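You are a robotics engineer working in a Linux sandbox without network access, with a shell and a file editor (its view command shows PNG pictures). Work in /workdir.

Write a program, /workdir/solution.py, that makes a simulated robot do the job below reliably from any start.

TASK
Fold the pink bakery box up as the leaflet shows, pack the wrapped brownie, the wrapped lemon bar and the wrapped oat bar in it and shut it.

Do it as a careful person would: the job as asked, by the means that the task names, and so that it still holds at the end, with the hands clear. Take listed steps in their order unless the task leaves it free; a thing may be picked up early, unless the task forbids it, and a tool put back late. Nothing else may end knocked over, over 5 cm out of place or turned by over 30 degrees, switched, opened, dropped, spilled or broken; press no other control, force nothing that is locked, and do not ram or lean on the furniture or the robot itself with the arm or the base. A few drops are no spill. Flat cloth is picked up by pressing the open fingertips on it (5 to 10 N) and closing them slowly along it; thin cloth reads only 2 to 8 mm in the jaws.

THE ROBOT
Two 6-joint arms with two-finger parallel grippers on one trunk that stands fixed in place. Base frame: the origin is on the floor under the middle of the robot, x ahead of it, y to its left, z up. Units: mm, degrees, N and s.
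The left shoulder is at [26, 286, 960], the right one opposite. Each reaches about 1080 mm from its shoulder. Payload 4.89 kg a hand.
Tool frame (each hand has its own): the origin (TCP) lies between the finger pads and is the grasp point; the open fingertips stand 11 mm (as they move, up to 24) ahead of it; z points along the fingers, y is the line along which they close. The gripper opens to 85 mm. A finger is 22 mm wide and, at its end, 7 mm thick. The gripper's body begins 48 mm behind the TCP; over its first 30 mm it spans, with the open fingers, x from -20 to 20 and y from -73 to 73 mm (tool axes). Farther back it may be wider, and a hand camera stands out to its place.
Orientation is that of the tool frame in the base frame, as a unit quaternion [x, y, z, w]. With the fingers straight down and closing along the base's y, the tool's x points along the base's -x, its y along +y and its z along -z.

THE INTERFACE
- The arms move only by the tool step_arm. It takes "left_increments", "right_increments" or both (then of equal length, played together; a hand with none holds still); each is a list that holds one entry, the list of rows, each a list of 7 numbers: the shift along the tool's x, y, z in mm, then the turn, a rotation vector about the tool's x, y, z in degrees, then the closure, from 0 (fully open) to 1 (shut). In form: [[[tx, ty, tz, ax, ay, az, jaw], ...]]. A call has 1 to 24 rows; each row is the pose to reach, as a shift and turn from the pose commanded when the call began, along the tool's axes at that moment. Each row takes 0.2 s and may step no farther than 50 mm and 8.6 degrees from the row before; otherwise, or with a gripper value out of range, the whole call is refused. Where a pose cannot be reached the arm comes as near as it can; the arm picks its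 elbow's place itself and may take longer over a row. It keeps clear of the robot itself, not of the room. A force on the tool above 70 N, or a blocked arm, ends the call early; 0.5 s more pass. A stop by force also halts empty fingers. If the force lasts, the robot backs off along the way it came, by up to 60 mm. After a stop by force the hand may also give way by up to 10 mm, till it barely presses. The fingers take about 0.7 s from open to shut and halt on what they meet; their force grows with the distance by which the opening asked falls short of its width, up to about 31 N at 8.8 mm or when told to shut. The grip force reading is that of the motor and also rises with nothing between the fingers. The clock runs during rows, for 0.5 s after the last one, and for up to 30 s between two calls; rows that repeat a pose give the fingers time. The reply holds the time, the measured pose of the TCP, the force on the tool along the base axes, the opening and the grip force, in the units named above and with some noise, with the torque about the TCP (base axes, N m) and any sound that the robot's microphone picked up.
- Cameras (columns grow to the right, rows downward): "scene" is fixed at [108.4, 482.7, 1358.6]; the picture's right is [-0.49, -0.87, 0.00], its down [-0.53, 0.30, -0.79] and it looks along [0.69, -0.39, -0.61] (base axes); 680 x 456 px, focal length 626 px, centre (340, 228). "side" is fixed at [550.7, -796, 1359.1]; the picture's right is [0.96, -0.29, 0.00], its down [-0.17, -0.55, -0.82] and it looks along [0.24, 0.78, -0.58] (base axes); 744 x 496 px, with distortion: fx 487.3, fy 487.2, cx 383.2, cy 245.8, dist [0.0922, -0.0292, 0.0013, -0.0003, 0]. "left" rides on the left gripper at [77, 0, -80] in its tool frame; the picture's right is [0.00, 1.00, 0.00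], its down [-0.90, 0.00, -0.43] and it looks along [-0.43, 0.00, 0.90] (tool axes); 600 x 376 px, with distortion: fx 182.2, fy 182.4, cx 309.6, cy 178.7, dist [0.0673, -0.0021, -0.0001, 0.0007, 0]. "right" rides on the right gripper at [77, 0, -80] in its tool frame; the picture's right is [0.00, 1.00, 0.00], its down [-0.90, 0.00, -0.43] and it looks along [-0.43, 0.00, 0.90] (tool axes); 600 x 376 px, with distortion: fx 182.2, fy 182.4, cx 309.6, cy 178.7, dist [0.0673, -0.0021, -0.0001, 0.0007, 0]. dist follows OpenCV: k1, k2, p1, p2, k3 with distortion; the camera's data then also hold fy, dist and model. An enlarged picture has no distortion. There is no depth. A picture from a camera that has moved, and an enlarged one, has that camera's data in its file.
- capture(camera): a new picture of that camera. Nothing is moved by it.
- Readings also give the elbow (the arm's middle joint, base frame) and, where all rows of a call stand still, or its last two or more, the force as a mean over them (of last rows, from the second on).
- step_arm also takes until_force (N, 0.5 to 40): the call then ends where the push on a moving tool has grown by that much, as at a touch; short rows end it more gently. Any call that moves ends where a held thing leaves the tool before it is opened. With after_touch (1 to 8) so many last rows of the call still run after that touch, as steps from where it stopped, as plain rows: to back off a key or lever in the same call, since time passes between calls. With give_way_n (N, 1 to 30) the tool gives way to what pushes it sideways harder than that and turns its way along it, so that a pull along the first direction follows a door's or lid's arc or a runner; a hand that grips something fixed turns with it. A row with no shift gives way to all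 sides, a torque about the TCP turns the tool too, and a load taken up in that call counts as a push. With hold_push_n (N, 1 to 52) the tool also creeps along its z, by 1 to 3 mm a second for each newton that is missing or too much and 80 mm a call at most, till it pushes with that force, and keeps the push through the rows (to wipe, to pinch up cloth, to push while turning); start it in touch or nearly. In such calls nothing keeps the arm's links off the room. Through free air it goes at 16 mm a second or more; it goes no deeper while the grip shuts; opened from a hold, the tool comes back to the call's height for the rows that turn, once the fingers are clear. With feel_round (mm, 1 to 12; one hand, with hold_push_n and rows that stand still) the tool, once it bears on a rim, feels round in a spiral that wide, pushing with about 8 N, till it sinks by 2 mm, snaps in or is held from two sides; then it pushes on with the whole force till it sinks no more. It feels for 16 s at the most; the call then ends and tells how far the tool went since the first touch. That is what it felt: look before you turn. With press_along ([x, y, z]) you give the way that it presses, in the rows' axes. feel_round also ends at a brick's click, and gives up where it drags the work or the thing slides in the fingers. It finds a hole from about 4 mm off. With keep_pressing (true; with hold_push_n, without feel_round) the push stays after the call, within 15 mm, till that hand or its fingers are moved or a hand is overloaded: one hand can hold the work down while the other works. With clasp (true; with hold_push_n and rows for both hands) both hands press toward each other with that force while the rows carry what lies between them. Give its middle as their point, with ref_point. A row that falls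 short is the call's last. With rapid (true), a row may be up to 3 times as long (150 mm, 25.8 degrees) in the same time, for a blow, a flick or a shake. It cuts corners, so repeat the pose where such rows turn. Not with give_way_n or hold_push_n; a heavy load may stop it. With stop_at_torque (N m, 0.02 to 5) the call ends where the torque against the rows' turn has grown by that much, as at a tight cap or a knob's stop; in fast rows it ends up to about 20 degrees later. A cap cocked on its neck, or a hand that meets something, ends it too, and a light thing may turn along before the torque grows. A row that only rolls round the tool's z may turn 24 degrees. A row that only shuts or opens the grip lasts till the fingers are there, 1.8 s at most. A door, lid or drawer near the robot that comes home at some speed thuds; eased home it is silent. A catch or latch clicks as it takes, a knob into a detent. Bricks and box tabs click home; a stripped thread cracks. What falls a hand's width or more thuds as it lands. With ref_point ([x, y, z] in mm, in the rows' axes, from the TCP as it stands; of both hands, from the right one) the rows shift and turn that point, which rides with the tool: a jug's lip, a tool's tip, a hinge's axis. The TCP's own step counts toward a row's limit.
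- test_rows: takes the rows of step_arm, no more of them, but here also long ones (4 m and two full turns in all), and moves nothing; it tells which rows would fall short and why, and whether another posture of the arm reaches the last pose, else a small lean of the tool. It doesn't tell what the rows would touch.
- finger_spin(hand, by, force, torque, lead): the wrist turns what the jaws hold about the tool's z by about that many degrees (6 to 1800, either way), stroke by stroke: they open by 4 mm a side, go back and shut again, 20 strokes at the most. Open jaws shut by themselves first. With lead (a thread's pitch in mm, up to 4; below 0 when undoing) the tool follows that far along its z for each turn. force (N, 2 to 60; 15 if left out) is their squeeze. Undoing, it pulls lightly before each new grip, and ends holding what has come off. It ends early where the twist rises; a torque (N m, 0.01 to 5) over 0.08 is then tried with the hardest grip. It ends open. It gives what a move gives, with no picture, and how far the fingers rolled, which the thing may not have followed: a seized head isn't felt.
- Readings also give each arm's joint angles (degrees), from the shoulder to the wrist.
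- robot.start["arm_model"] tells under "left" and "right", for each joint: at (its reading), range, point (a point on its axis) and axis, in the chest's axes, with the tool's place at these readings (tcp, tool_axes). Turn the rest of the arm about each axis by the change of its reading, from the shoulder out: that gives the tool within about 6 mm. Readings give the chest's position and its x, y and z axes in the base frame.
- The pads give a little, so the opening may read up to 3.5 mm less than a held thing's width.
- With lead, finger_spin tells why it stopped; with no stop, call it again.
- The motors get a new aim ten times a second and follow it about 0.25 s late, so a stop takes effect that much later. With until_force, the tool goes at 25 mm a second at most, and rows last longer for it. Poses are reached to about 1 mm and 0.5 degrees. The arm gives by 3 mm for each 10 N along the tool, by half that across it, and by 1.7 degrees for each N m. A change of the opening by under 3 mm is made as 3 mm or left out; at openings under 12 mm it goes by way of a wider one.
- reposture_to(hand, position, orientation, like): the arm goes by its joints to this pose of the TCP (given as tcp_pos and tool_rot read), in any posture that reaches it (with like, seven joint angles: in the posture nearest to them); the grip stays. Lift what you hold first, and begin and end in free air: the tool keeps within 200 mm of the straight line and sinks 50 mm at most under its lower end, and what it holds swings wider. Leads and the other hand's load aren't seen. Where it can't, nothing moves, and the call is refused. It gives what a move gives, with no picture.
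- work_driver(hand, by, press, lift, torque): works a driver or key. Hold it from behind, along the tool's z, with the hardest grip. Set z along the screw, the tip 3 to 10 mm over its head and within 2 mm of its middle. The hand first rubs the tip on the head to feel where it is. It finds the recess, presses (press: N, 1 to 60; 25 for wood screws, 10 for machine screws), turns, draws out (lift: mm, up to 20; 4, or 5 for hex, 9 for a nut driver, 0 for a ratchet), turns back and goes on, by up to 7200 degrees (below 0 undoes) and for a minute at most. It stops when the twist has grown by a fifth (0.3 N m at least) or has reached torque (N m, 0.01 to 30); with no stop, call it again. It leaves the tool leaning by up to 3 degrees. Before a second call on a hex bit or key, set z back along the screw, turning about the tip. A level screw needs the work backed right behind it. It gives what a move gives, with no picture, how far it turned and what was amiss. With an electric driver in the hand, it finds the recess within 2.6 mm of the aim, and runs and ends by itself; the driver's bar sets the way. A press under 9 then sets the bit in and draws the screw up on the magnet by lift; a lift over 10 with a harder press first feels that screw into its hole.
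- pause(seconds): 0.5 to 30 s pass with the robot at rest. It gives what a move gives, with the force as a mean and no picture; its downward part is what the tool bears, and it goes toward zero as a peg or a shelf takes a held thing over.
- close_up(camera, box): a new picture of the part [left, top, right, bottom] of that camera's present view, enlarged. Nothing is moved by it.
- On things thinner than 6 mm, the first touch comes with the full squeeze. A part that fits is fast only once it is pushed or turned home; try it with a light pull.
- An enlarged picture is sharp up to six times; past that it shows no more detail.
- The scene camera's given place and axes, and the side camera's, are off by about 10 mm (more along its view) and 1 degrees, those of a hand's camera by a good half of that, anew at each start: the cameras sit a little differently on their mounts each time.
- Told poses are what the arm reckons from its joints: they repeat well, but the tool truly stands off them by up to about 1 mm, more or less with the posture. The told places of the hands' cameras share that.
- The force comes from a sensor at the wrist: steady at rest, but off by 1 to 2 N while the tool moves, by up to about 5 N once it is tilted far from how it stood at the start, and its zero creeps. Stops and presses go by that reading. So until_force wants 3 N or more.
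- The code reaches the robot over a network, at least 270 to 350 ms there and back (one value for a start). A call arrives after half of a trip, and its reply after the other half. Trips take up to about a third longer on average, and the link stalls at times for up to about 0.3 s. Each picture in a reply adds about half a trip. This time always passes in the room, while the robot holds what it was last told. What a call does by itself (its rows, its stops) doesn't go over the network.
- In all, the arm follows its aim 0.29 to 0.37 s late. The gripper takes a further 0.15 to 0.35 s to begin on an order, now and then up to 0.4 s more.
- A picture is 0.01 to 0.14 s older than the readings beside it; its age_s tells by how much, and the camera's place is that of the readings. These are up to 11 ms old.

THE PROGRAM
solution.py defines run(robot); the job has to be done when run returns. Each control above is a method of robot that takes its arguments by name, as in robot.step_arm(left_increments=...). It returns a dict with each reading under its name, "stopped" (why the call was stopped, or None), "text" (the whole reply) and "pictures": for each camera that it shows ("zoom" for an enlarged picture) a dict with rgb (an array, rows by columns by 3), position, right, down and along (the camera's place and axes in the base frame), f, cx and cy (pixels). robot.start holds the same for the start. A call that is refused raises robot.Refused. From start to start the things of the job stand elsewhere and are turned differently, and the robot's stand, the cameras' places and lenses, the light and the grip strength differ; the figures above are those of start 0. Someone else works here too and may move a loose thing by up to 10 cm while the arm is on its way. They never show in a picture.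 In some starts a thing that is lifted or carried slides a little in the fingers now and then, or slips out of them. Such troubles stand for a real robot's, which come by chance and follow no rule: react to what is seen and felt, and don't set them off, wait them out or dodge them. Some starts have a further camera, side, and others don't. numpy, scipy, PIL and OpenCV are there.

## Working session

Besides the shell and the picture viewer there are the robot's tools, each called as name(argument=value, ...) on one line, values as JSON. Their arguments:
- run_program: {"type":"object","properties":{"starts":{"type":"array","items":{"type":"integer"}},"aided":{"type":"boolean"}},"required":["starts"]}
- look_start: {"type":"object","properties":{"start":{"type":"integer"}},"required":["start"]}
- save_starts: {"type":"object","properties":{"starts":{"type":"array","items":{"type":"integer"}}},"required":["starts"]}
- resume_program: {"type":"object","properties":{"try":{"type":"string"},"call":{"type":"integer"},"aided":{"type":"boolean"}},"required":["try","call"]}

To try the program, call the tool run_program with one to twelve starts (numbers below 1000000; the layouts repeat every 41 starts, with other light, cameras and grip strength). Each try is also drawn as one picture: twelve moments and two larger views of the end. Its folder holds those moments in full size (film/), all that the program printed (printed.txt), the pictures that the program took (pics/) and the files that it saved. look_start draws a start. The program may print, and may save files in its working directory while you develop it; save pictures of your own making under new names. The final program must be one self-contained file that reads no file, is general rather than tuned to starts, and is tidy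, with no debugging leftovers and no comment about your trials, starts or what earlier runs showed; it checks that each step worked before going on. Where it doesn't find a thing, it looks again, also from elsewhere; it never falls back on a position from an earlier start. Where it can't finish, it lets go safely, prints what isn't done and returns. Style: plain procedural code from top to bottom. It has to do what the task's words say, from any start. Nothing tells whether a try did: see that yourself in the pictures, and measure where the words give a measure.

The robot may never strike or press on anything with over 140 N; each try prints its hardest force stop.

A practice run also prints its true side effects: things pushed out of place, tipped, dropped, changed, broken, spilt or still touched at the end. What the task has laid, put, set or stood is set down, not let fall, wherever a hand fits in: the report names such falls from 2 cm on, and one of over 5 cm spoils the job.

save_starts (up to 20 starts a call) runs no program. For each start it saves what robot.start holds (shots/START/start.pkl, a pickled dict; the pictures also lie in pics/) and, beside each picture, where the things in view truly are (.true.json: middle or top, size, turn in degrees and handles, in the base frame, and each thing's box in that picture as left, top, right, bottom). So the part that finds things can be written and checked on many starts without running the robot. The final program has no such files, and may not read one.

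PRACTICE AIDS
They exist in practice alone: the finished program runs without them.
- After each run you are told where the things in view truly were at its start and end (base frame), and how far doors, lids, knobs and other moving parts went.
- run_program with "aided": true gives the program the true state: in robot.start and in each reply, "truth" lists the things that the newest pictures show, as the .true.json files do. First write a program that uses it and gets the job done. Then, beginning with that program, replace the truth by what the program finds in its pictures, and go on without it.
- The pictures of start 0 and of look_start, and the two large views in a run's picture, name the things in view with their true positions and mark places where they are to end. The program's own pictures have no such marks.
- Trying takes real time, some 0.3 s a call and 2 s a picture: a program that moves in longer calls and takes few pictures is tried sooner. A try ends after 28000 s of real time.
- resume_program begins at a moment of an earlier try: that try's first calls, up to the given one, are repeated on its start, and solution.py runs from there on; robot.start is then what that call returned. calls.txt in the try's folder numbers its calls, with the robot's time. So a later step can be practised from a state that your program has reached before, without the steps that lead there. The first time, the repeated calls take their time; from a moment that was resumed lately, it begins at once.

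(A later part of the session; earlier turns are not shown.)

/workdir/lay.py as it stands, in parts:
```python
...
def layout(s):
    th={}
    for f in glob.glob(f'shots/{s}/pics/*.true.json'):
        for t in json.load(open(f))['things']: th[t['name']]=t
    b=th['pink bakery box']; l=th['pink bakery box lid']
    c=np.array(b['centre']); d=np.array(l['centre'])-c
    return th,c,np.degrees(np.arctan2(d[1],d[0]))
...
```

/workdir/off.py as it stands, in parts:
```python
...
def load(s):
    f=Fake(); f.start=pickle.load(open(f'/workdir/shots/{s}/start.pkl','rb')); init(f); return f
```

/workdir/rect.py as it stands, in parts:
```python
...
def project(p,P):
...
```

View /workdir/pics/m.png

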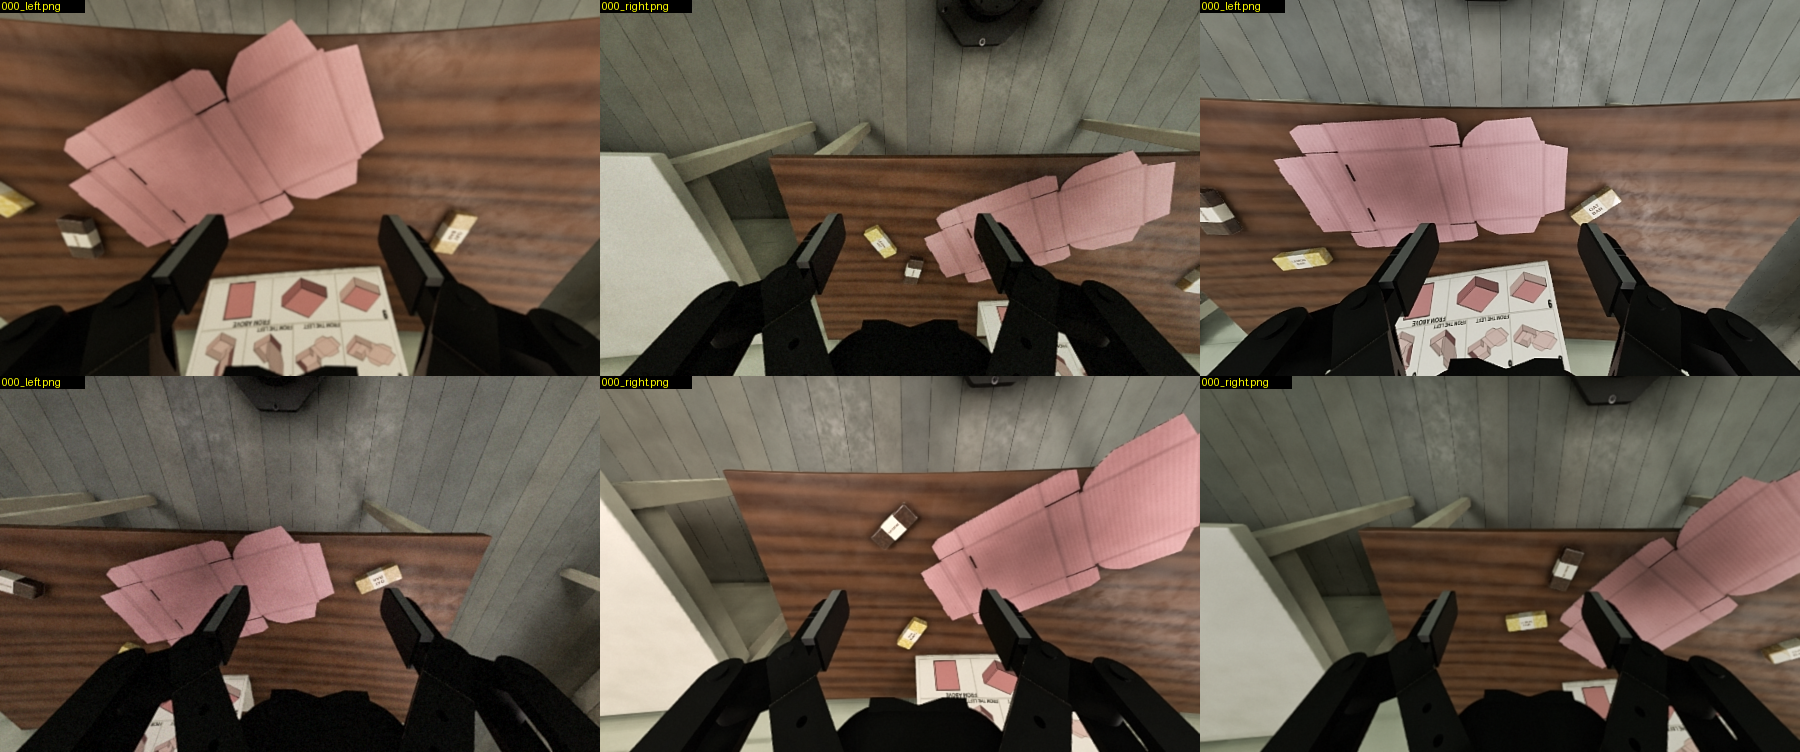

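View /workdir/pics/flat.png

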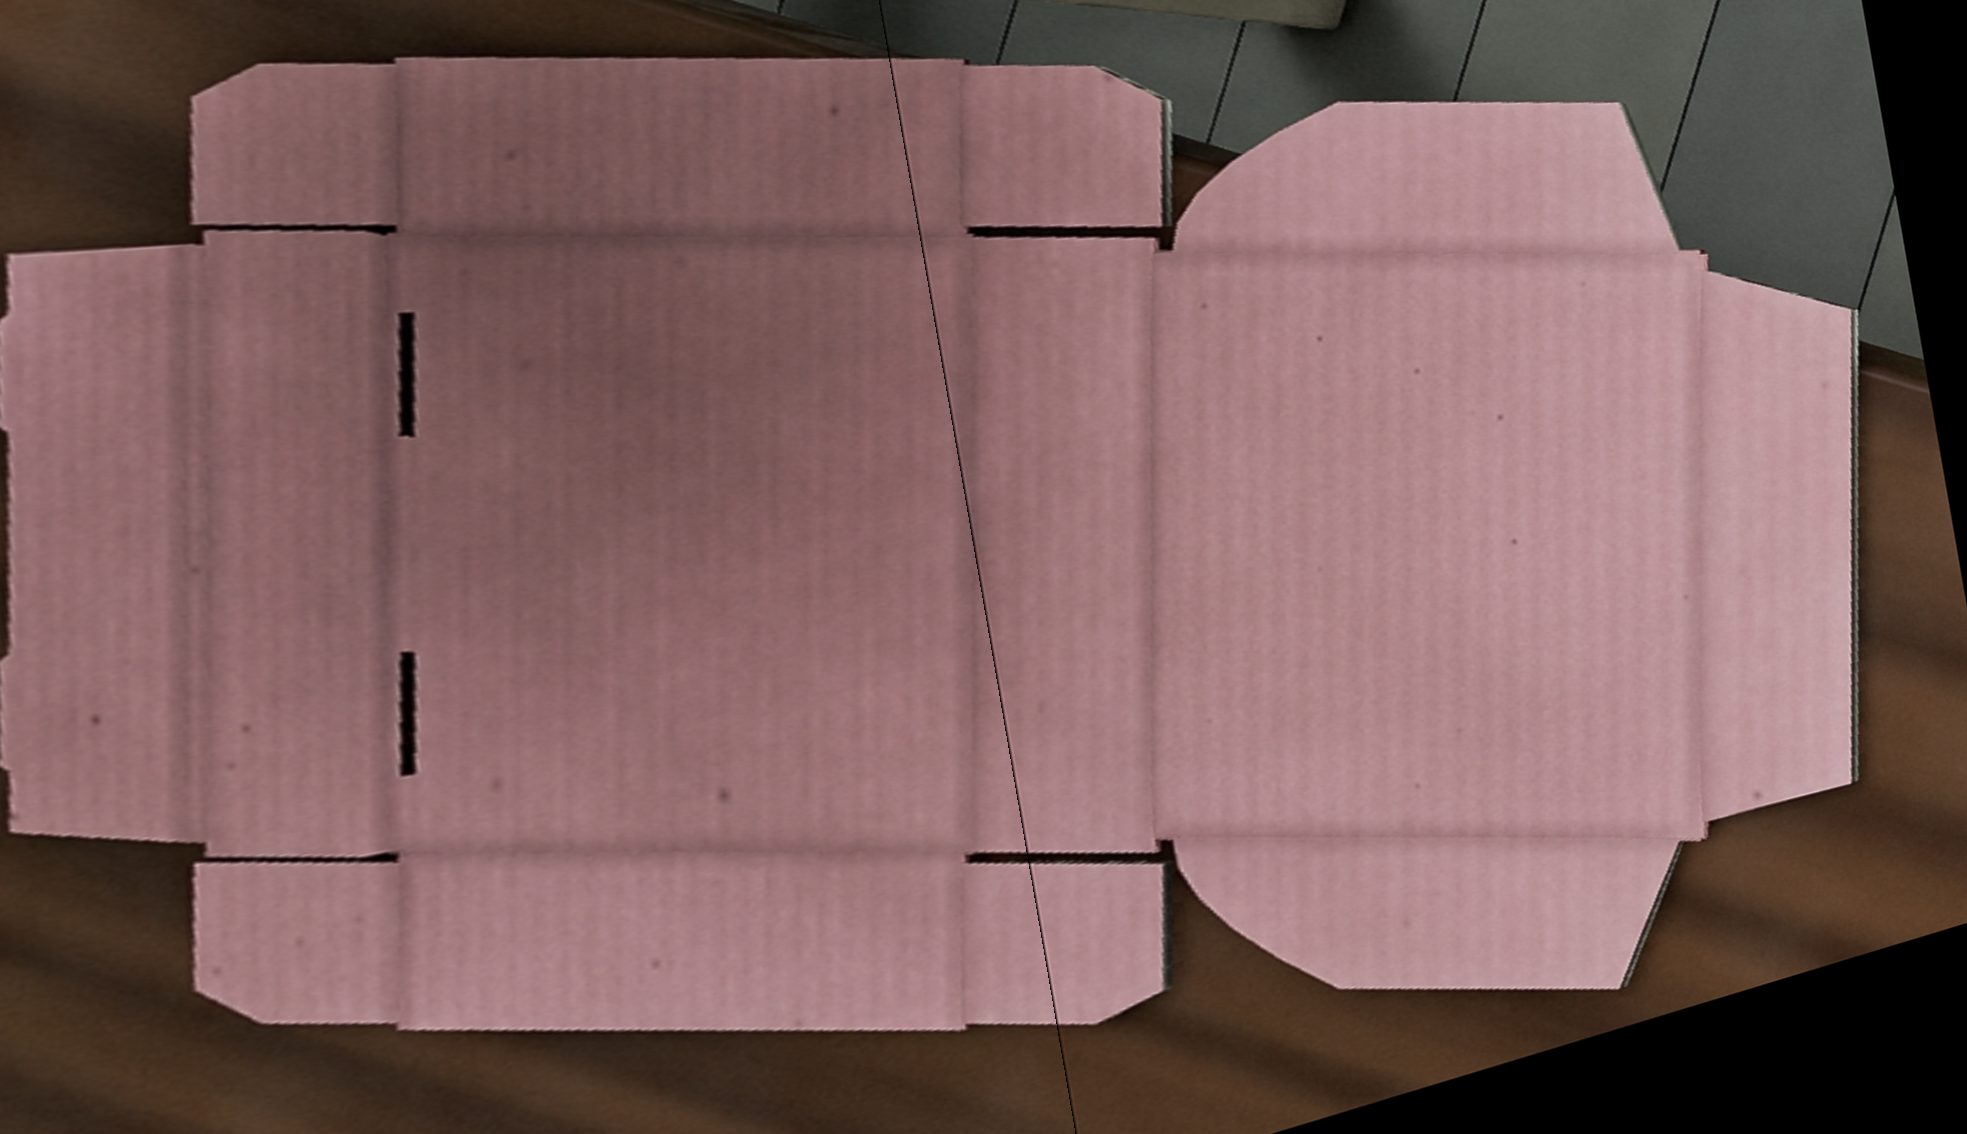

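```bash
cd /workdir; cat > col.py <<'E'
from rect import *; from lay import layout
import sys
rows=[]
for s in range(40):
    th,c,a=layout(s); st=pickle.load(open(f'shots/{s}/start.pkl','rb'))
    a=np.radians(a); v=np.array([np.cos(a),np.sin(a),0]); u=np.cross(v,[0,0,1])
    for cam in ('left','right'):
        p=st['pictures'][cam]; im=cv2.GaussianBlur(p['rgb'].astype(np.float32),(0,0),0.8)+4
        def samp(P):
            q=project(p,P).astype(int); ok=(q[:,0]>=0)&(q[:,0]<600)&(q[:,1]>=0)&(q[:,1]<376); q=q[ok]
            C=im[q[:,1],q[:,0]]; return C[C.max(1)>35]
        g=np.random.rand(3000,2); P=c+np.outer(g[:,0]*150-75,u)+np.outer(g[:,1]*480-170,v); C=samp(P)
        T=np.c_[640+g[:,0]*230,g[:,1]*1000-500,np.full(3000,740)]; L=T-c; T=T[(abs(L@u)>165)|(L@v>370)|(L@v<-220)]; D=samp(T)
        f=lambda C:np.c_[np.log(C[:,0]/C[:,1]),np.log(C[:,2]/C[:,1]),C[:,0]]
        if len(C)>100:
            rows.append(np.r_[s,np.percentile(f(C),[5,50,95],axis=0).T.ravel(),np.percentile(f(D),[10,50,90],axis=0).T.ravel()])
np.set_printoptions(precision=2,suppress=True,linewidth=200)
R=np.array(rows); print('pink rg(3) bg(3) R(3) | table')
print(np.percentile(R[:,1:],[0,10,50,90,100],axis=0))
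print(np.percentile(R[:,5]-R[:,14],[0,10,50,90,100]),np.percentile(R[:,2]-R[:,11],[0,10,50,90,100]))
E
python3 col.py
```

```text
pink rg(3) bg(3) R(3) | table
[[ -0.11   0.15   0.2   -0.23  -0.13  -0.11  40.84 140.11 165.33   0.01   0.12   0.26  -0.53  -0.47  -0.34  55.9   70.91  87.3 ]
 [ -0.04   0.2    0.25  -0.14  -0.08  -0.06  60.59 154.03 187.32   0.06   0.22   0.3   -0.47  -0.38  -0.25  66.8   86.38 114.99]
 [  0.19   0.28   0.32  -0.07  -0.03  -0.01 120.24 183.67 209.19   0.14   0.29   0.35  -0.39  -0.3   -0.17  78.6  106.22 151.01]
 [  0.26   0.34   0.37  -0.     0.02   0.03 160.73 213.62 237.82   0.21   0.35   0.4   -0.33  -0.2   -0.11  91.72 137.72 175.43]
 [  0.31   0.38   0.42   0.03   0.04   0.05 185.3  226.61 253.25   0.3    0.39   0.43  -0.29  -0.13  -0.08 111.6  163.34 221.17]]
[0.14 0.19 0.28 0.33 0.39] [-0.14 -0.08 -0.01  0.04  0.1 ]
```

```bash
cd /workdir; cat > col.py <<'E'
from rect import *; from lay import layout
import sys
rows=[]; ims=[]
for s in range(40):
    th,c,a=layout(s); st=pickle.load(open(f'shots/{s}/start.pkl','rb'))
    a=np.radians(a); v=np.array([np.cos(a),np.sin(a),0]); u=np.cross(v,[0,0,1])
    for cam in ('left','right'):
        p=st['pictures'][cam]; im=cv2.GaussianBlur(p['rgb'].astype(np.float32),(0,0),1.0)+8
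        L=np.log(im); m=L[...,0]+L[...,2]-2*L[...,1]; w=L[...,0]-L[...,2]
        def samp(P):
            q=project(p,P).astype(int); ok=(q[:,0]>=0)&(q[:,0]<600)&(q[:,1]>=0)&(q[:,1]<200); q=q[ok]
            return m[q[:,1],q[:,0]]
        g=np.random.rand(3000,2); P=c+np.outer(g[:,0]*150-75,u)+np.outer(g[:,1]*480-170,v); C=samp(P)
        T=np.c_[640+g[:,0]*230,g[:,1]*1000-500,np.full(3000,740)]; Lc=T-c; T=T[(abs(Lc@u)>165)|(Lc@v>370)|(Lc@v<-220)]; D=samp(T)
        m0=np.median(m[(w>0.25)&(im.max(2)>45)]); m00=np.median(m[im.max(2)>45])
        if len(C)>100:
            rows.append(np.r_[np.percentile(C,[5,50,95]),np.percentile(D,[10,50,90,98]),m0,m00])
        if cam=='left' and s%4==1: ims.append(np.hstack([p['rgb'],np.dstack([np.clip((m-np.median(D))*600+60,0,255).astype(np.uint8)]*3)]))
np.set_printoptions(precision=3,suppress=True,linewidth=200)
R=np.array(rows); print('pink | table')
print(np.percentile(R,[0,10,50,90,100],axis=0))
print(np.percentile(R-R[:,4:5],[0,10,50,90,100],axis=0))
o=np.vstack([np.hstack(ims[i*2:i*2+2]) for i in range(5)]); Image.fromarray(o).resize((1800,1410)).save('pics/m.png')
E
python3 col.py
```

```text
Traceback (most recent call last):
  File "/workdir/col.py", line 17, in <module>
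    rows.append(np.r_[np.percentile(C,[5,50,95]),np.percentile(D,[10,50,90,98]),m0,m00])
                                                 ~~~~~~~~~~~~~^^^^^^^^^^^^^^^^^
IndexError: index -1 is out of bounds for axis 0 with size 0
```

View /workdir/pics/m.png

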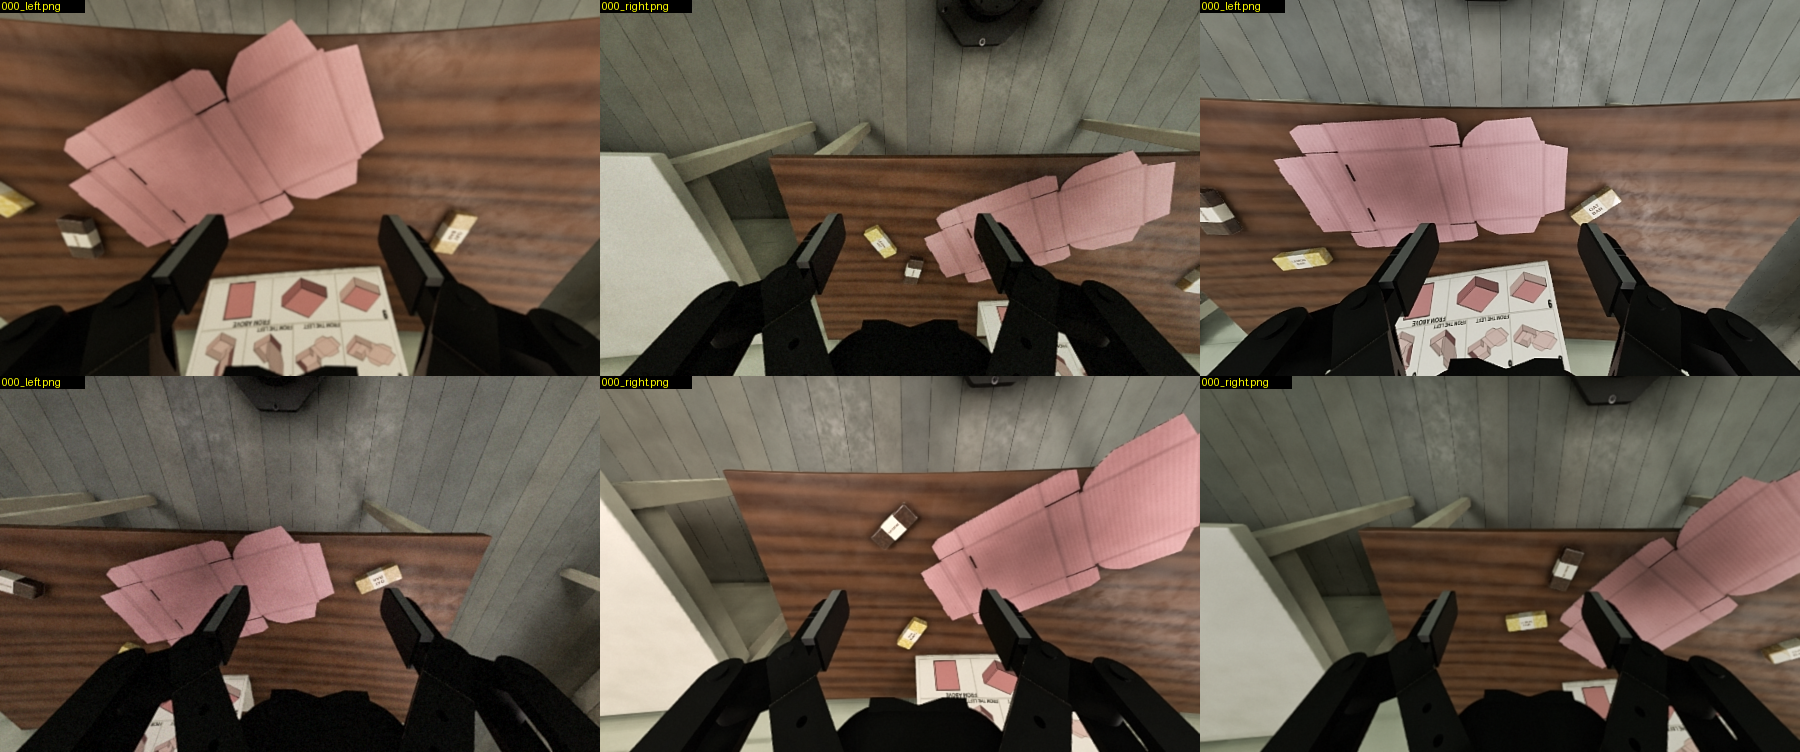

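```bash
cd /workdir; sed -i 's/if len(C)>100:/if len(C)>100 and len(D)>100:/; s/if cam==.left. and s%4==1/if cam=="left" and s%4==1 and len(D)/' col.py; python3 col.py 2>&1 | tail -14
```

```text
pink | table
[[ 0.085  0.11   0.17  -0.333 -0.089 -0.062 -0.038 -0.083 -0.168]
 [ 0.138  0.19   0.225 -0.126 -0.029 -0.     0.017 -0.023 -0.122]
 [ 0.196  0.25   0.282 -0.035  0.01   0.033  0.045  0.01  -0.072]
 [ 0.26   0.311  0.327  0.007  0.059  0.081  0.094  0.06  -0.03 ]
 [ 0.301  0.348  0.383  0.062  0.089  0.127  0.147  0.083  0.038]]
[[ 0.123  0.135  0.185 -0.347  0.     0.01   0.015 -0.029 -0.145]
 [ 0.142  0.191  0.237 -0.107  0.     0.017  0.027 -0.013 -0.121]
 [ 0.195  0.243  0.273 -0.043  0.     0.023  0.036  0.002 -0.086]
 [ 0.235  0.283  0.307 -0.021  0.     0.037  0.056  0.02  -0.042]
 [ 0.267  0.295  0.314 -0.014  0.     0.044  0.063  0.036 -0.003]]
```

View /workdir/pics/m.png

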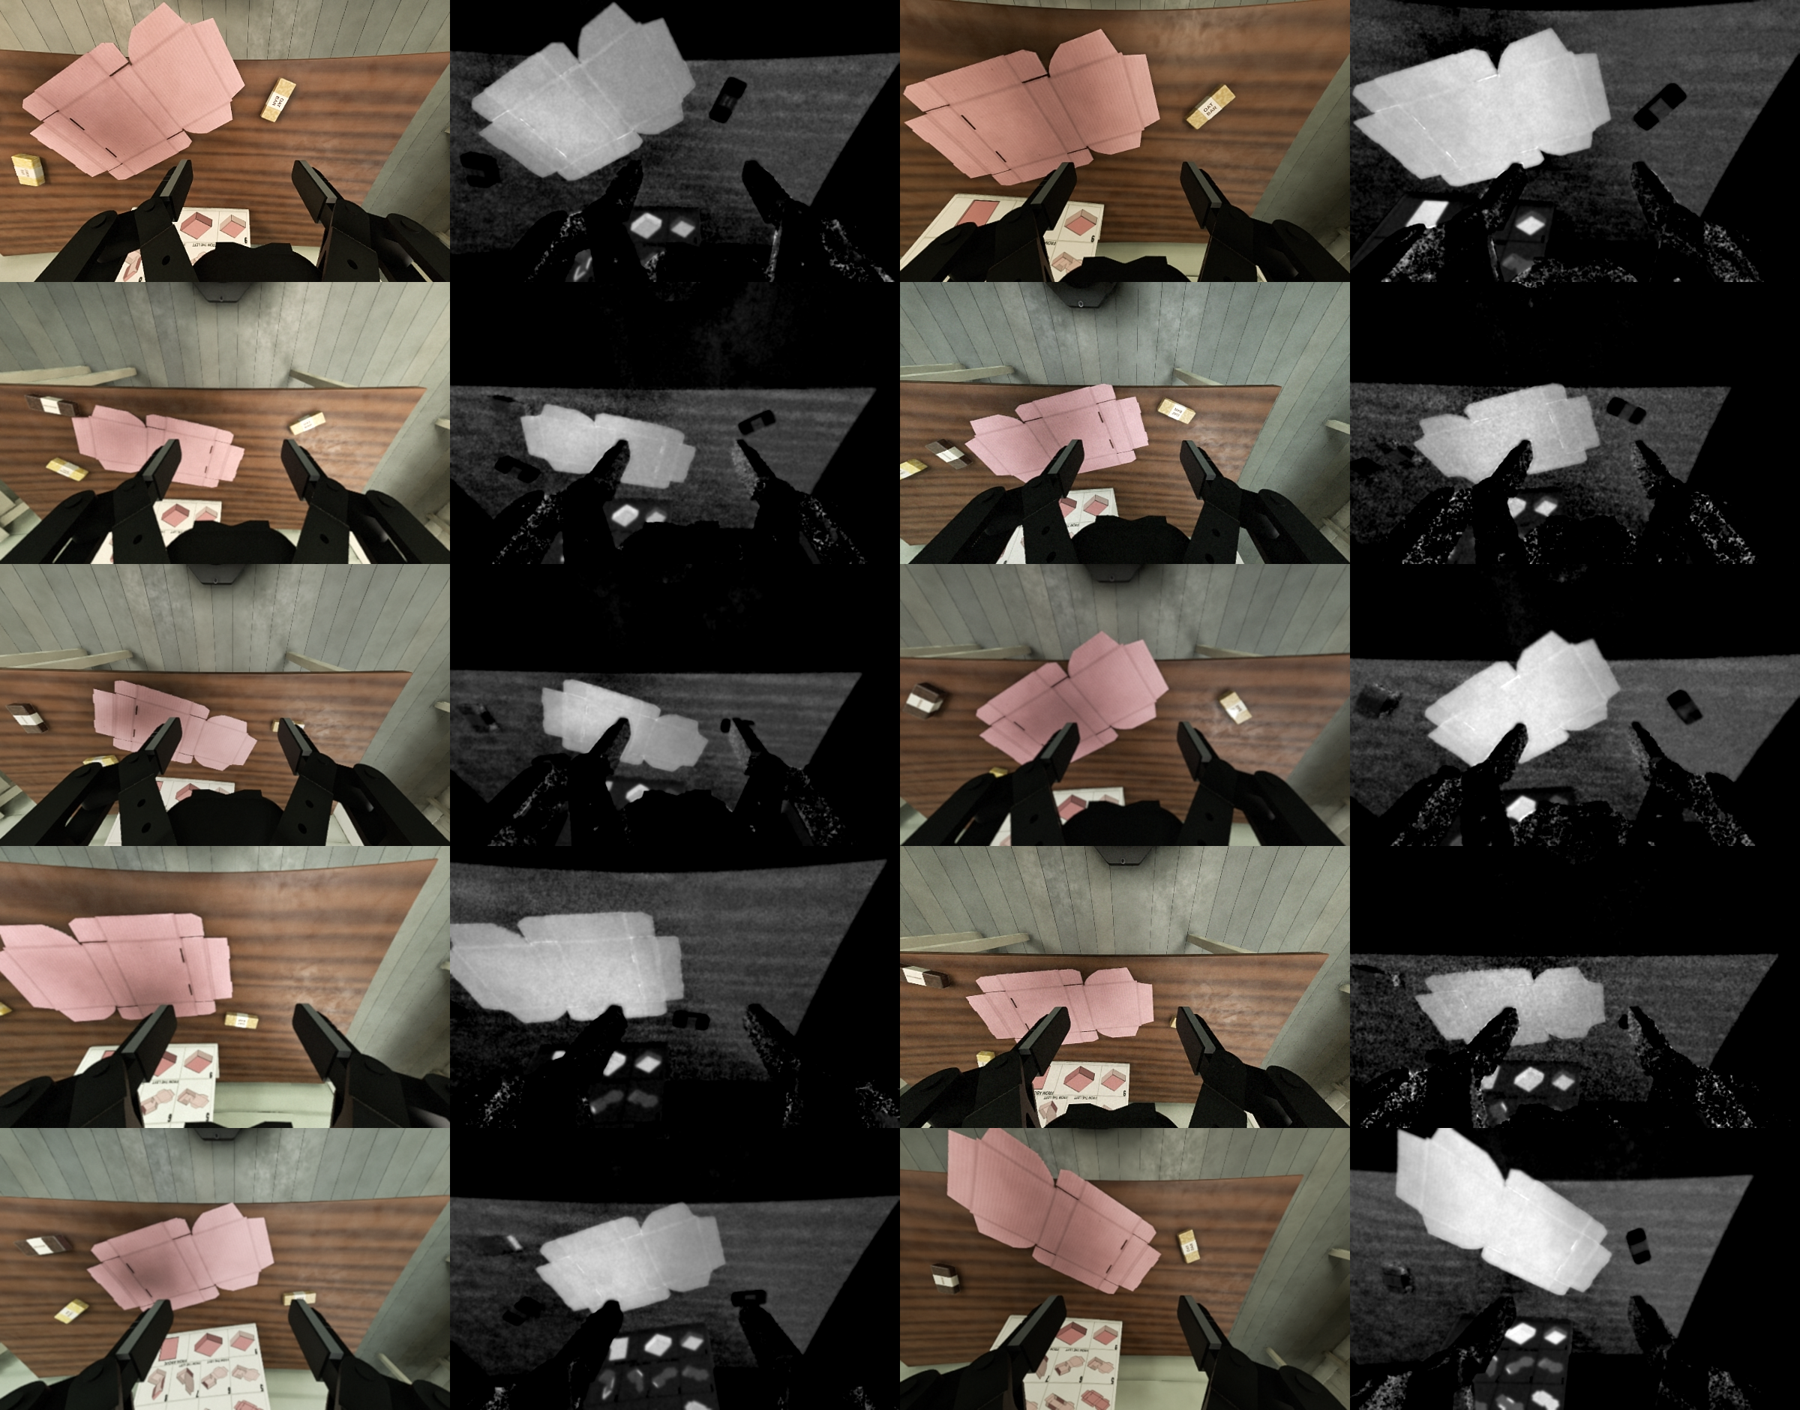

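```bash
cd /workdir; cat > col2.py <<'E'
from rect import *; from lay import layout
rows={}; ims={}
for s in range(40):
    th,c,a=layout(s); st=pickle.load(open(f'shots/{s}/start.pkl','rb'))
    for n,t in th.items():
        if not n.startswith('wrapped'): continue
        cam='left' if t['centre'][1]>0 else 'right'; p=st['pictures'][cam]
        a=np.radians(t['yaw']); d=np.array([np.cos(a),np.sin(a),0]); e=np.array([-d[1],d[0],0]); c=np.array(t['centre'])+[0,0,9]
        A,B=np.meshgrid(np.arange(-80,80),np.arange(-50,50)); uv=project(p,c+A[...,None]*d+B[...,None]*e).astype(np.float32)-.5
        if uv[50,80,1]>200 and not (abs(uv[50,80,0]-300)<45 and uv[50,80,1]<300): continue
        m=cv2.remap(p['rgb'],uv[...,0],uv[...,1],cv2.INTER_LINEAR); ims.setdefault(n,[]).append(m)
        L=np.log(m.astype(float)+8); ring=np.median(L[(abs(A)>62)|(abs(B)>34)],0)
        rows.setdefault(n,[]).append(np.r_[np.median(L[(abs(A)<12)&(abs(B)<14)],0)-ring,np.median(L[(abs(abs(A)-35)<9)&(abs(B)<14)],0)-ring])
np.set_printoptions(precision=2,suppress=True,linewidth=200)
for n,r in rows.items():
    r=np.array(r); r=np.c_[r,r[:,3]+r[:,5]-2*r[:,4]]; print(n,len(r)); print(np.percentile(r,[0,10,50,90,100],axis=0))
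o=[]
for n,v in ims.items():
    v=(v+[np.zeros_like(v[0])]*24)[:24]; o+= [np.hstack(v[:12]),np.hstack(v[12:])]
Image.fromarray(np.vstack(o)).save('pics/m.png')
E
python3 col2.py
```

```text
wrapped brownie 38
[[ 0.67  0.99  1.27 -0.21 -0.18 -0.13 -0.03]
 [ 0.8   1.12  1.38 -0.15 -0.07 -0.01 -0.02]
 [ 0.9   1.21  1.48 -0.07  0.04  0.14 -0.  ]
 [ 0.98  1.29  1.58  0.    0.13  0.27  0.01]
 [ 1.01  1.37  1.66  0.12  0.24  0.34  0.02]]
wrapped lemon bar 32
[[ 0.59  0.84  1.09  0.54  0.76  0.78 -0.4 ]
 [ 0.72  1.03  1.26  0.7   0.99  0.98 -0.38]
 [ 0.87  1.15  1.43  0.89  1.15  1.09 -0.31]
 [ 0.98  1.3   1.55  0.98  1.26  1.17 -0.26]
 [ 1.11  1.4   1.62  1.11  1.37  1.32 -0.19]]
wrapped oat bar 18
[[ 0.36  0.56  0.71  0.37  0.55  0.58 -0.26]
 [ 0.44  0.62  0.78  0.45  0.61  0.64 -0.25]
 [ 0.66  0.88  1.06  0.61  0.77  0.76 -0.21]
 [ 0.81  1.1   1.36  0.77  1.    0.99 -0.12]
 [ 0.99  1.29  1.52  0.93  1.15  1.13 -0.06]]
```

View /workdir/pics/m.png

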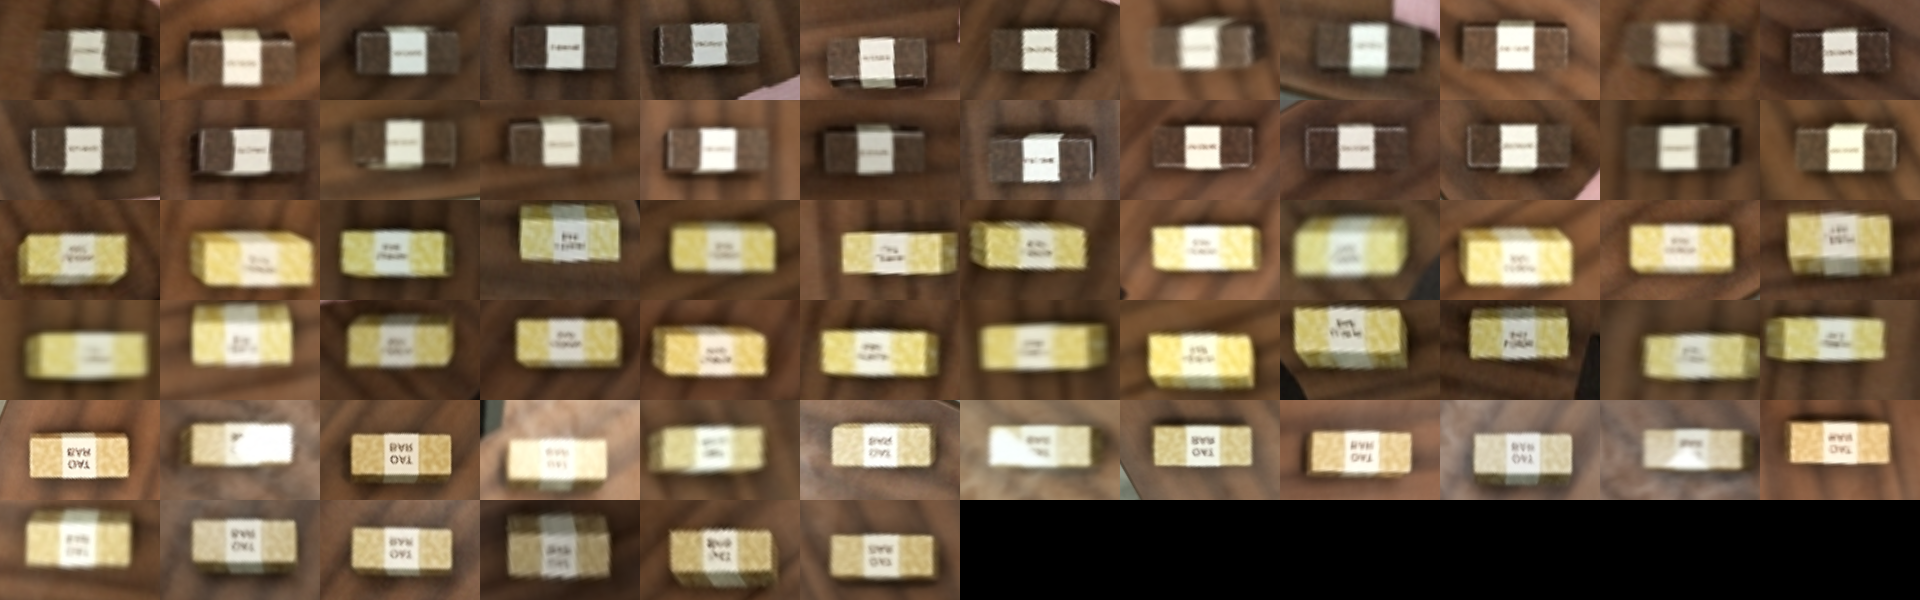

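```bash
cd /workdir; cut -c1-260 runs/024_start14/printed.txt; echo; cut -c1-230 runs/016_start14/printed.txt; echo;  cut -c1-260 runs/020_start14/printed.txt
```

```text
[5 t=460.2] R tip=[0.3, 184.4, 7.0] e=[0.3, -0.4, -0.9]/0.4 F=[-3.6, -0.3, 35.1] g=46.4  LLW=84 RLW=91 LBE=87 RBE=86 LS=89 RS=89 IW=99 WT=80
[7 t=466.5] L tip=[-0.5, 331.5, 2.5] e=[-0.5, -0.2, 2.7]/0.2 F=[0.9, -0.2, 1.3] g=44.8 stopped in row 7 (left hand): the force on the tool changed by as much as was asked; the commanded pose now li 
floor 0.14847966636950005
[9 t=470.4] L tip=[0.6, 325.0, 2.7] e=[0.6, 6.3, -0.1]/0.2 F=[1.6, 1.1, 0.5] g=45.1 stopped in row 9 (left hand): the force on the tool changed by as much as was asked; the commanded pose now li 
edge 0.484080302580594
[10 t=472.4] L tip=[0.1, 323.6, 2.8] e=[-0.0, 4.3, 0.0]/0.6 F=[3.3, 13.5, 0.8] g=46.7  LF=1
[11 t=477.4] L tip=[0.2, 309.8, 34.4] e=[0.0, 3.1, 1.7]/0.5 F=[0.6, 8.9, 4.7] g=46.4  LF=46
[12 t=479.1] L tip=[-0.5, 316.7, 45.3] e=[-0.6, -0.1, 0.4]/0.4 F=[0.8, -0.6, 0.0] g=44.8  LF=20
[14 t=486.1] L tip=[-0.1, 281.2, 36.6] e=[-0.1, 0.6, 0.8]/0.2 F=[-0.9, 2.6, 1.3] g=26.4  LF=105
[15 t=489.6] L tip=[-0.5, 302.8, 24.0] e=[-0.5, 0.2, 0.5]/0.4 F=[-0.2, 0.9, 2.1] g=2.9  LF=90
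[16 t=491.1] R tip=[-1.0, 184.8, 84.7] e=[-2.2, 185.2, 64.9]/1.2 F=[1.5, 0.0, -0.6] g=44.0 stopped in row 3 (right hand): the held thing left the tool; the commanded pose is now the measured one 
[19 t=497.6] R tip=[1.1, 0.5, 7.3] e=[1.2, 0.3, -0.8]/0.7 F=[-3.8, 0.8, 35.6] g=46.4  LF=89 FW=90 LFE=90 RFE=90
[20 t=502.7] L tip=[-0.1, 184.7, 207.2] e=[-0.0, 1.5, -0.2]/1.1 F=[3.6, -1.5, -5.6] g=3.2  BW=53 LF=57
[21 t=506.6] L tip=[-0.2, 184.8, 207.2] e=[-0.2, 1.5, -0.3]/1.0 F=[2.3, -1.3, -5.4] g=3.2  
[22 t=510.9] L tip=[-0.6, 281.2, 176.1] e=[-0.5, 1.5, 1.2]/0.7 F=[0.8, -0.6, -0.5] g=60.5  BW=20 LF=54

box [726.0, -106.0, 741.0] 1.0 0
[25 t=513.6] R tip=[-2.2, 1.9, 87.2] e=[-3.8, 81.5, 15.7]/15.1 F=[2.2, -0.5, -1.3] g=44.0 stopped in row 3 (right hand): the held thing left the tool; the commanded pose is now the measured one 
[28 t=519.4] R tip=[0.1, -75.2, 63.2] e=[0.2, -0.3, 0.0]/0.7 F=[-3.2, 0.1, 21.3] g=45.6  
[30 t=528.3] L tip=[0.7, 142.8, 152.6] e=[0.6, 1.2, 2.5]/0.7 F=[2.9, 0.0, 1.7] g=0.0  L=9
[31 t=533.9] L tip=[1.3, 56.7, 80.2] e=[1.3, 0.3, 3.0]/0.9 F=[1.4, -0.6, 2.6] g=84.8  L=52 BW=90 LBE=90 RBE=90
[35 t=540.3] L tip=[1.1, 51.9, 70.6] e=[1.1, 0.9, 3.1]/0.8 F=[1.9, -0.8, 2.2] g=84.8  L=60 LLW=87
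[36 t=543.3] R tip=[0.0, -99.5, 63.1] e=[-0.0, 0.0, -8.3]/0.6 F=[0.4, -1.3, 0.1] g=0.0  LF=78
[38 t=546.4] R tip=[-0.2, -83.1, 57.4] e=[-0.2, -0.4, -4.7]/0.7 F=[-1.0, -5.0, 5.8] g=0.0  BW=90 LF=98 LFE=90 RFE=90
[40 t=550.0] L tip=[1.5, 47.5, 59.6] e=[1.5, -0.2, 5.6]/1.1 F=[1.1, 0.1, 5.7] g=86.1  L=78 BW=86 LBE=89 RBE=89 LF=112 FW=90
[43 t=555.5] L tip=[1.1, 46.9, 38.5] e=[1.1, -0.5, 4.5]/0.9 F=[0.4, -1.0, 5.5] g=85.1  L=94 BW=89 LBE=91 RBE=91 LF=86 FW=90 LFE=90 RFE=90
[45 t=560.5] R tip=[-0.4, -49.7, 52.7] e=[-0.4, 0.4, -17.3]/0.5 F=[-6.0, 0.7, 15.1] g=0.0  LBE=90 RBE=90 LF=86
L=94 BW=88 LLW=88 LS=90 RS=90
[50 t=586.5] L tip=[2.0, 49.0, 191.7] e=[2.0, 1.5, 2.5]/0.5 F=[1.1, -1.0, 0.6] g=84.8 R tip=[0.0, -49.8, 170.4] e=[0.4, 0.0, -6.4]/0.1 F=[0.6, 0.8, -0.4] g=0.0  

box [726.0, -116.0, 742.0] 1.0 0

box [719.0, -104.0, 741.0] 2.0 0
[3 t=271.5] R tip=[0.3, -181.0, 2.4] e=[0.2, -0.4, 2.6]/0.3 F=[0.9, 0.3, 0.9] g=44.8 stopped in row 7 (right hand): the force on the tool changed by as much as was asked; the commanded pose now l LBE=87 RBE=86 LS=82 RS=81 RFE=87 L
floor 0.04386730566188035
[5 t=275.3] R tip=[-0.1, -174.8, 2.3] e=[0.3, -7.1, -0.4]/0.5 F=[-0.8, -0.7, 0.7] g=45.1 stopped in row 9 (right hand): the force on the tool changed by as much as was asked; the commanded pose now l 
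edge 1.3313517044425964
[6 t=277.1] R tip=[0.1, -173.9, 2.5] e=[0.1, -2.8, -0.2]/0.5 F=[0.2, -9.7, -0.1] g=46.4  
[7 t=279.2] R tip=[0.2, -171.3, 21.5] e=[0.1, -2.2, 0.6]/0.6 F=[-0.8, -8.5, 1.6] g=46.4  IW=6 WT=6 FW=4
[8 t=281.8] R tip=[0.3, -162.0, 44.4] e=[0.3, -2.7, 1.3]/0.5 F=[-0.4, -7.9, 1.3] g=46.1  IW=13 WT=14 FW=10
[9 t=284.4] R tip=[0.2, -141.8, 61.5] e=[0.1, 0.5, 0.8]/0.5 F=[0.5, 1.0, -0.3] g=44.8  IW=-2 WT=9 FW=0
[10 t=286.0] R tip=[0.1, -149.5, 72.1] e=[-0.1, 0.8, -0.0]/0.5 F=[0.2, 0.4, -0.4] g=44.8  
[14 t=292.7] R tip=[0.1, -117.1, 80.6] e=[-0.0, -0.5, 0.5]/0.4 F=[-0.7, -3.2, 0.7] g=45.1  IW=13 WT=47 FW=26
[15 t=295.4] R tip=[-0.3, -55.2, 96.1] e=[-0.5, -0.1, 1.4]/0.5 F=[0.7, -1.4, 2.2] g=45.1  IW=11 WT=51 FW=65
[17 t=299.8] R tip=[0.0, -164.8, 118.9] e=[-0.1, -0.2, -0.0]/0.5 F=[0.6, 0.8, -1.1] g=44.8  IW=1 WT=26 FW=31
[20 t=306.0] R tip=[-0.3, -125.0, 97.5] e=[-0.5, 0.0, 0.6]/0.5 F=[-0.7, -0.3, 0.7] g=56.0  IW=5 WT=38 FW=70
[21 t=308.9] R tip=[0.2, -87.1, 87.7] e=[0.0, 0.2, 1.6]/0.6 F=[0.7, -0.1, 2.7] g=56.0  IW=8 WT=47 FW=85 RFE=89
[22 t=311.5] R tip=[0.0, -71.2, 62.4] e=[-0.1, 0.5, 1.7]/0.6 F=[-0.4, -1.1, 4.4] g=56.0  IW=35 WT=49 FW=91 RS=82 RFE=98 LFE=98
[24 t=315.6] R tip=[0.0, -68.8, 37.0] e=[-0.0, 0.8, 2.9]/0.6 F=[-1.0, 1.4, 5.9] g=38.4  IW=82 WT=43 LS=84 RS=84 RFE=93 LFE=93
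[26 t=319.3] R tip=[0.2, -76.4, 27.1] e=[0.1, 0.9, 6.7]/0.3 F=[-5.1, -1.0, 12.8] g=24.0  IW=106 WT=45 FW=89 LS=86 RS=86 RFE=90 LFE=90
[27 t=321.6] R tip=[0.8, -83.5, 19.4] e=[0.6, 0.1, 2.9]/0.5 F=[1.6, 0.2, 5.3] g=9.1  IW=121 WT=58 FW=90 LS=88 RS=88
[28 t=323.8] R tip=[0.2, -83.4, 16.2] e=[0.1, 0.0, 2.2]/0.5 F=[-2.5, -1.0, 4.1] g=9.1  
[29 t=327.3] R tip=[-0.3, -83.3, 111.0] e=[-0.4, -0.2, 1.0]/0.4 F=[0.1, -0.1, -1.0] g=30.1  IW=69 WT=31 FW=52 LS=82 RS=81 RFE=87 LFE=88
box [720.0, -104.0, 741.0] 2.0 0

[2 t=327.7] R tip=[-34.6, -81.6, 16.3] e=[0.4, 1.5, -1.6]/0.8 F=[2.5, 3.2, 1.4] g=15.2  IW=121 FW=90 WT=50 LFE=90 RFE=90 LBE=87 RBE=86 LS=88 RS=88
[6 t=333.0] L tip=[46.7, -82.1, 59.0] e=[-1.3, -0.4, 9.0]/0.6 F=[0.6, 0.0, 1.5] g=0.0 stopped in row 3 (left hand): the force on the tool changed by as much as was asked; the commanded pose now li IW=119 WT=51
[7 t=335.6] L tip=[46.9, -82.4, 58.6] e=[0.1, -0.2, -0.4]/0.4 F=[-2.0, 1.3, 11.8] g=0.0  
[8 t=338.1] L tip=[46.9, -83.2, 57.1] e=[0.0, -0.7, -1.5]/0.2 F=[-5.5, 4.3, 23.2] g=0.0  IW=106 FW=89 WT=65 BW=-1
[9 t=340.7] R tip=[-34.0, -84.3, 16.0] e=[1.0, -1.1, -2.0]/0.9 F=[4.2, -4.7, 0.6] g=9.6  IW=111 WT=69
[11 t=344.8] R tip=[-34.9, -82.5, 15.9] e=[0.2, 0.5, -2.1]/0.9 F=[-0.7, 0.5, 0.3] g=30.1 heard: click, click IW=99 WT=80 LS=89 RS=89
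BW=-0
box [723.0, -105.0, 742.0] 1.0 0
```

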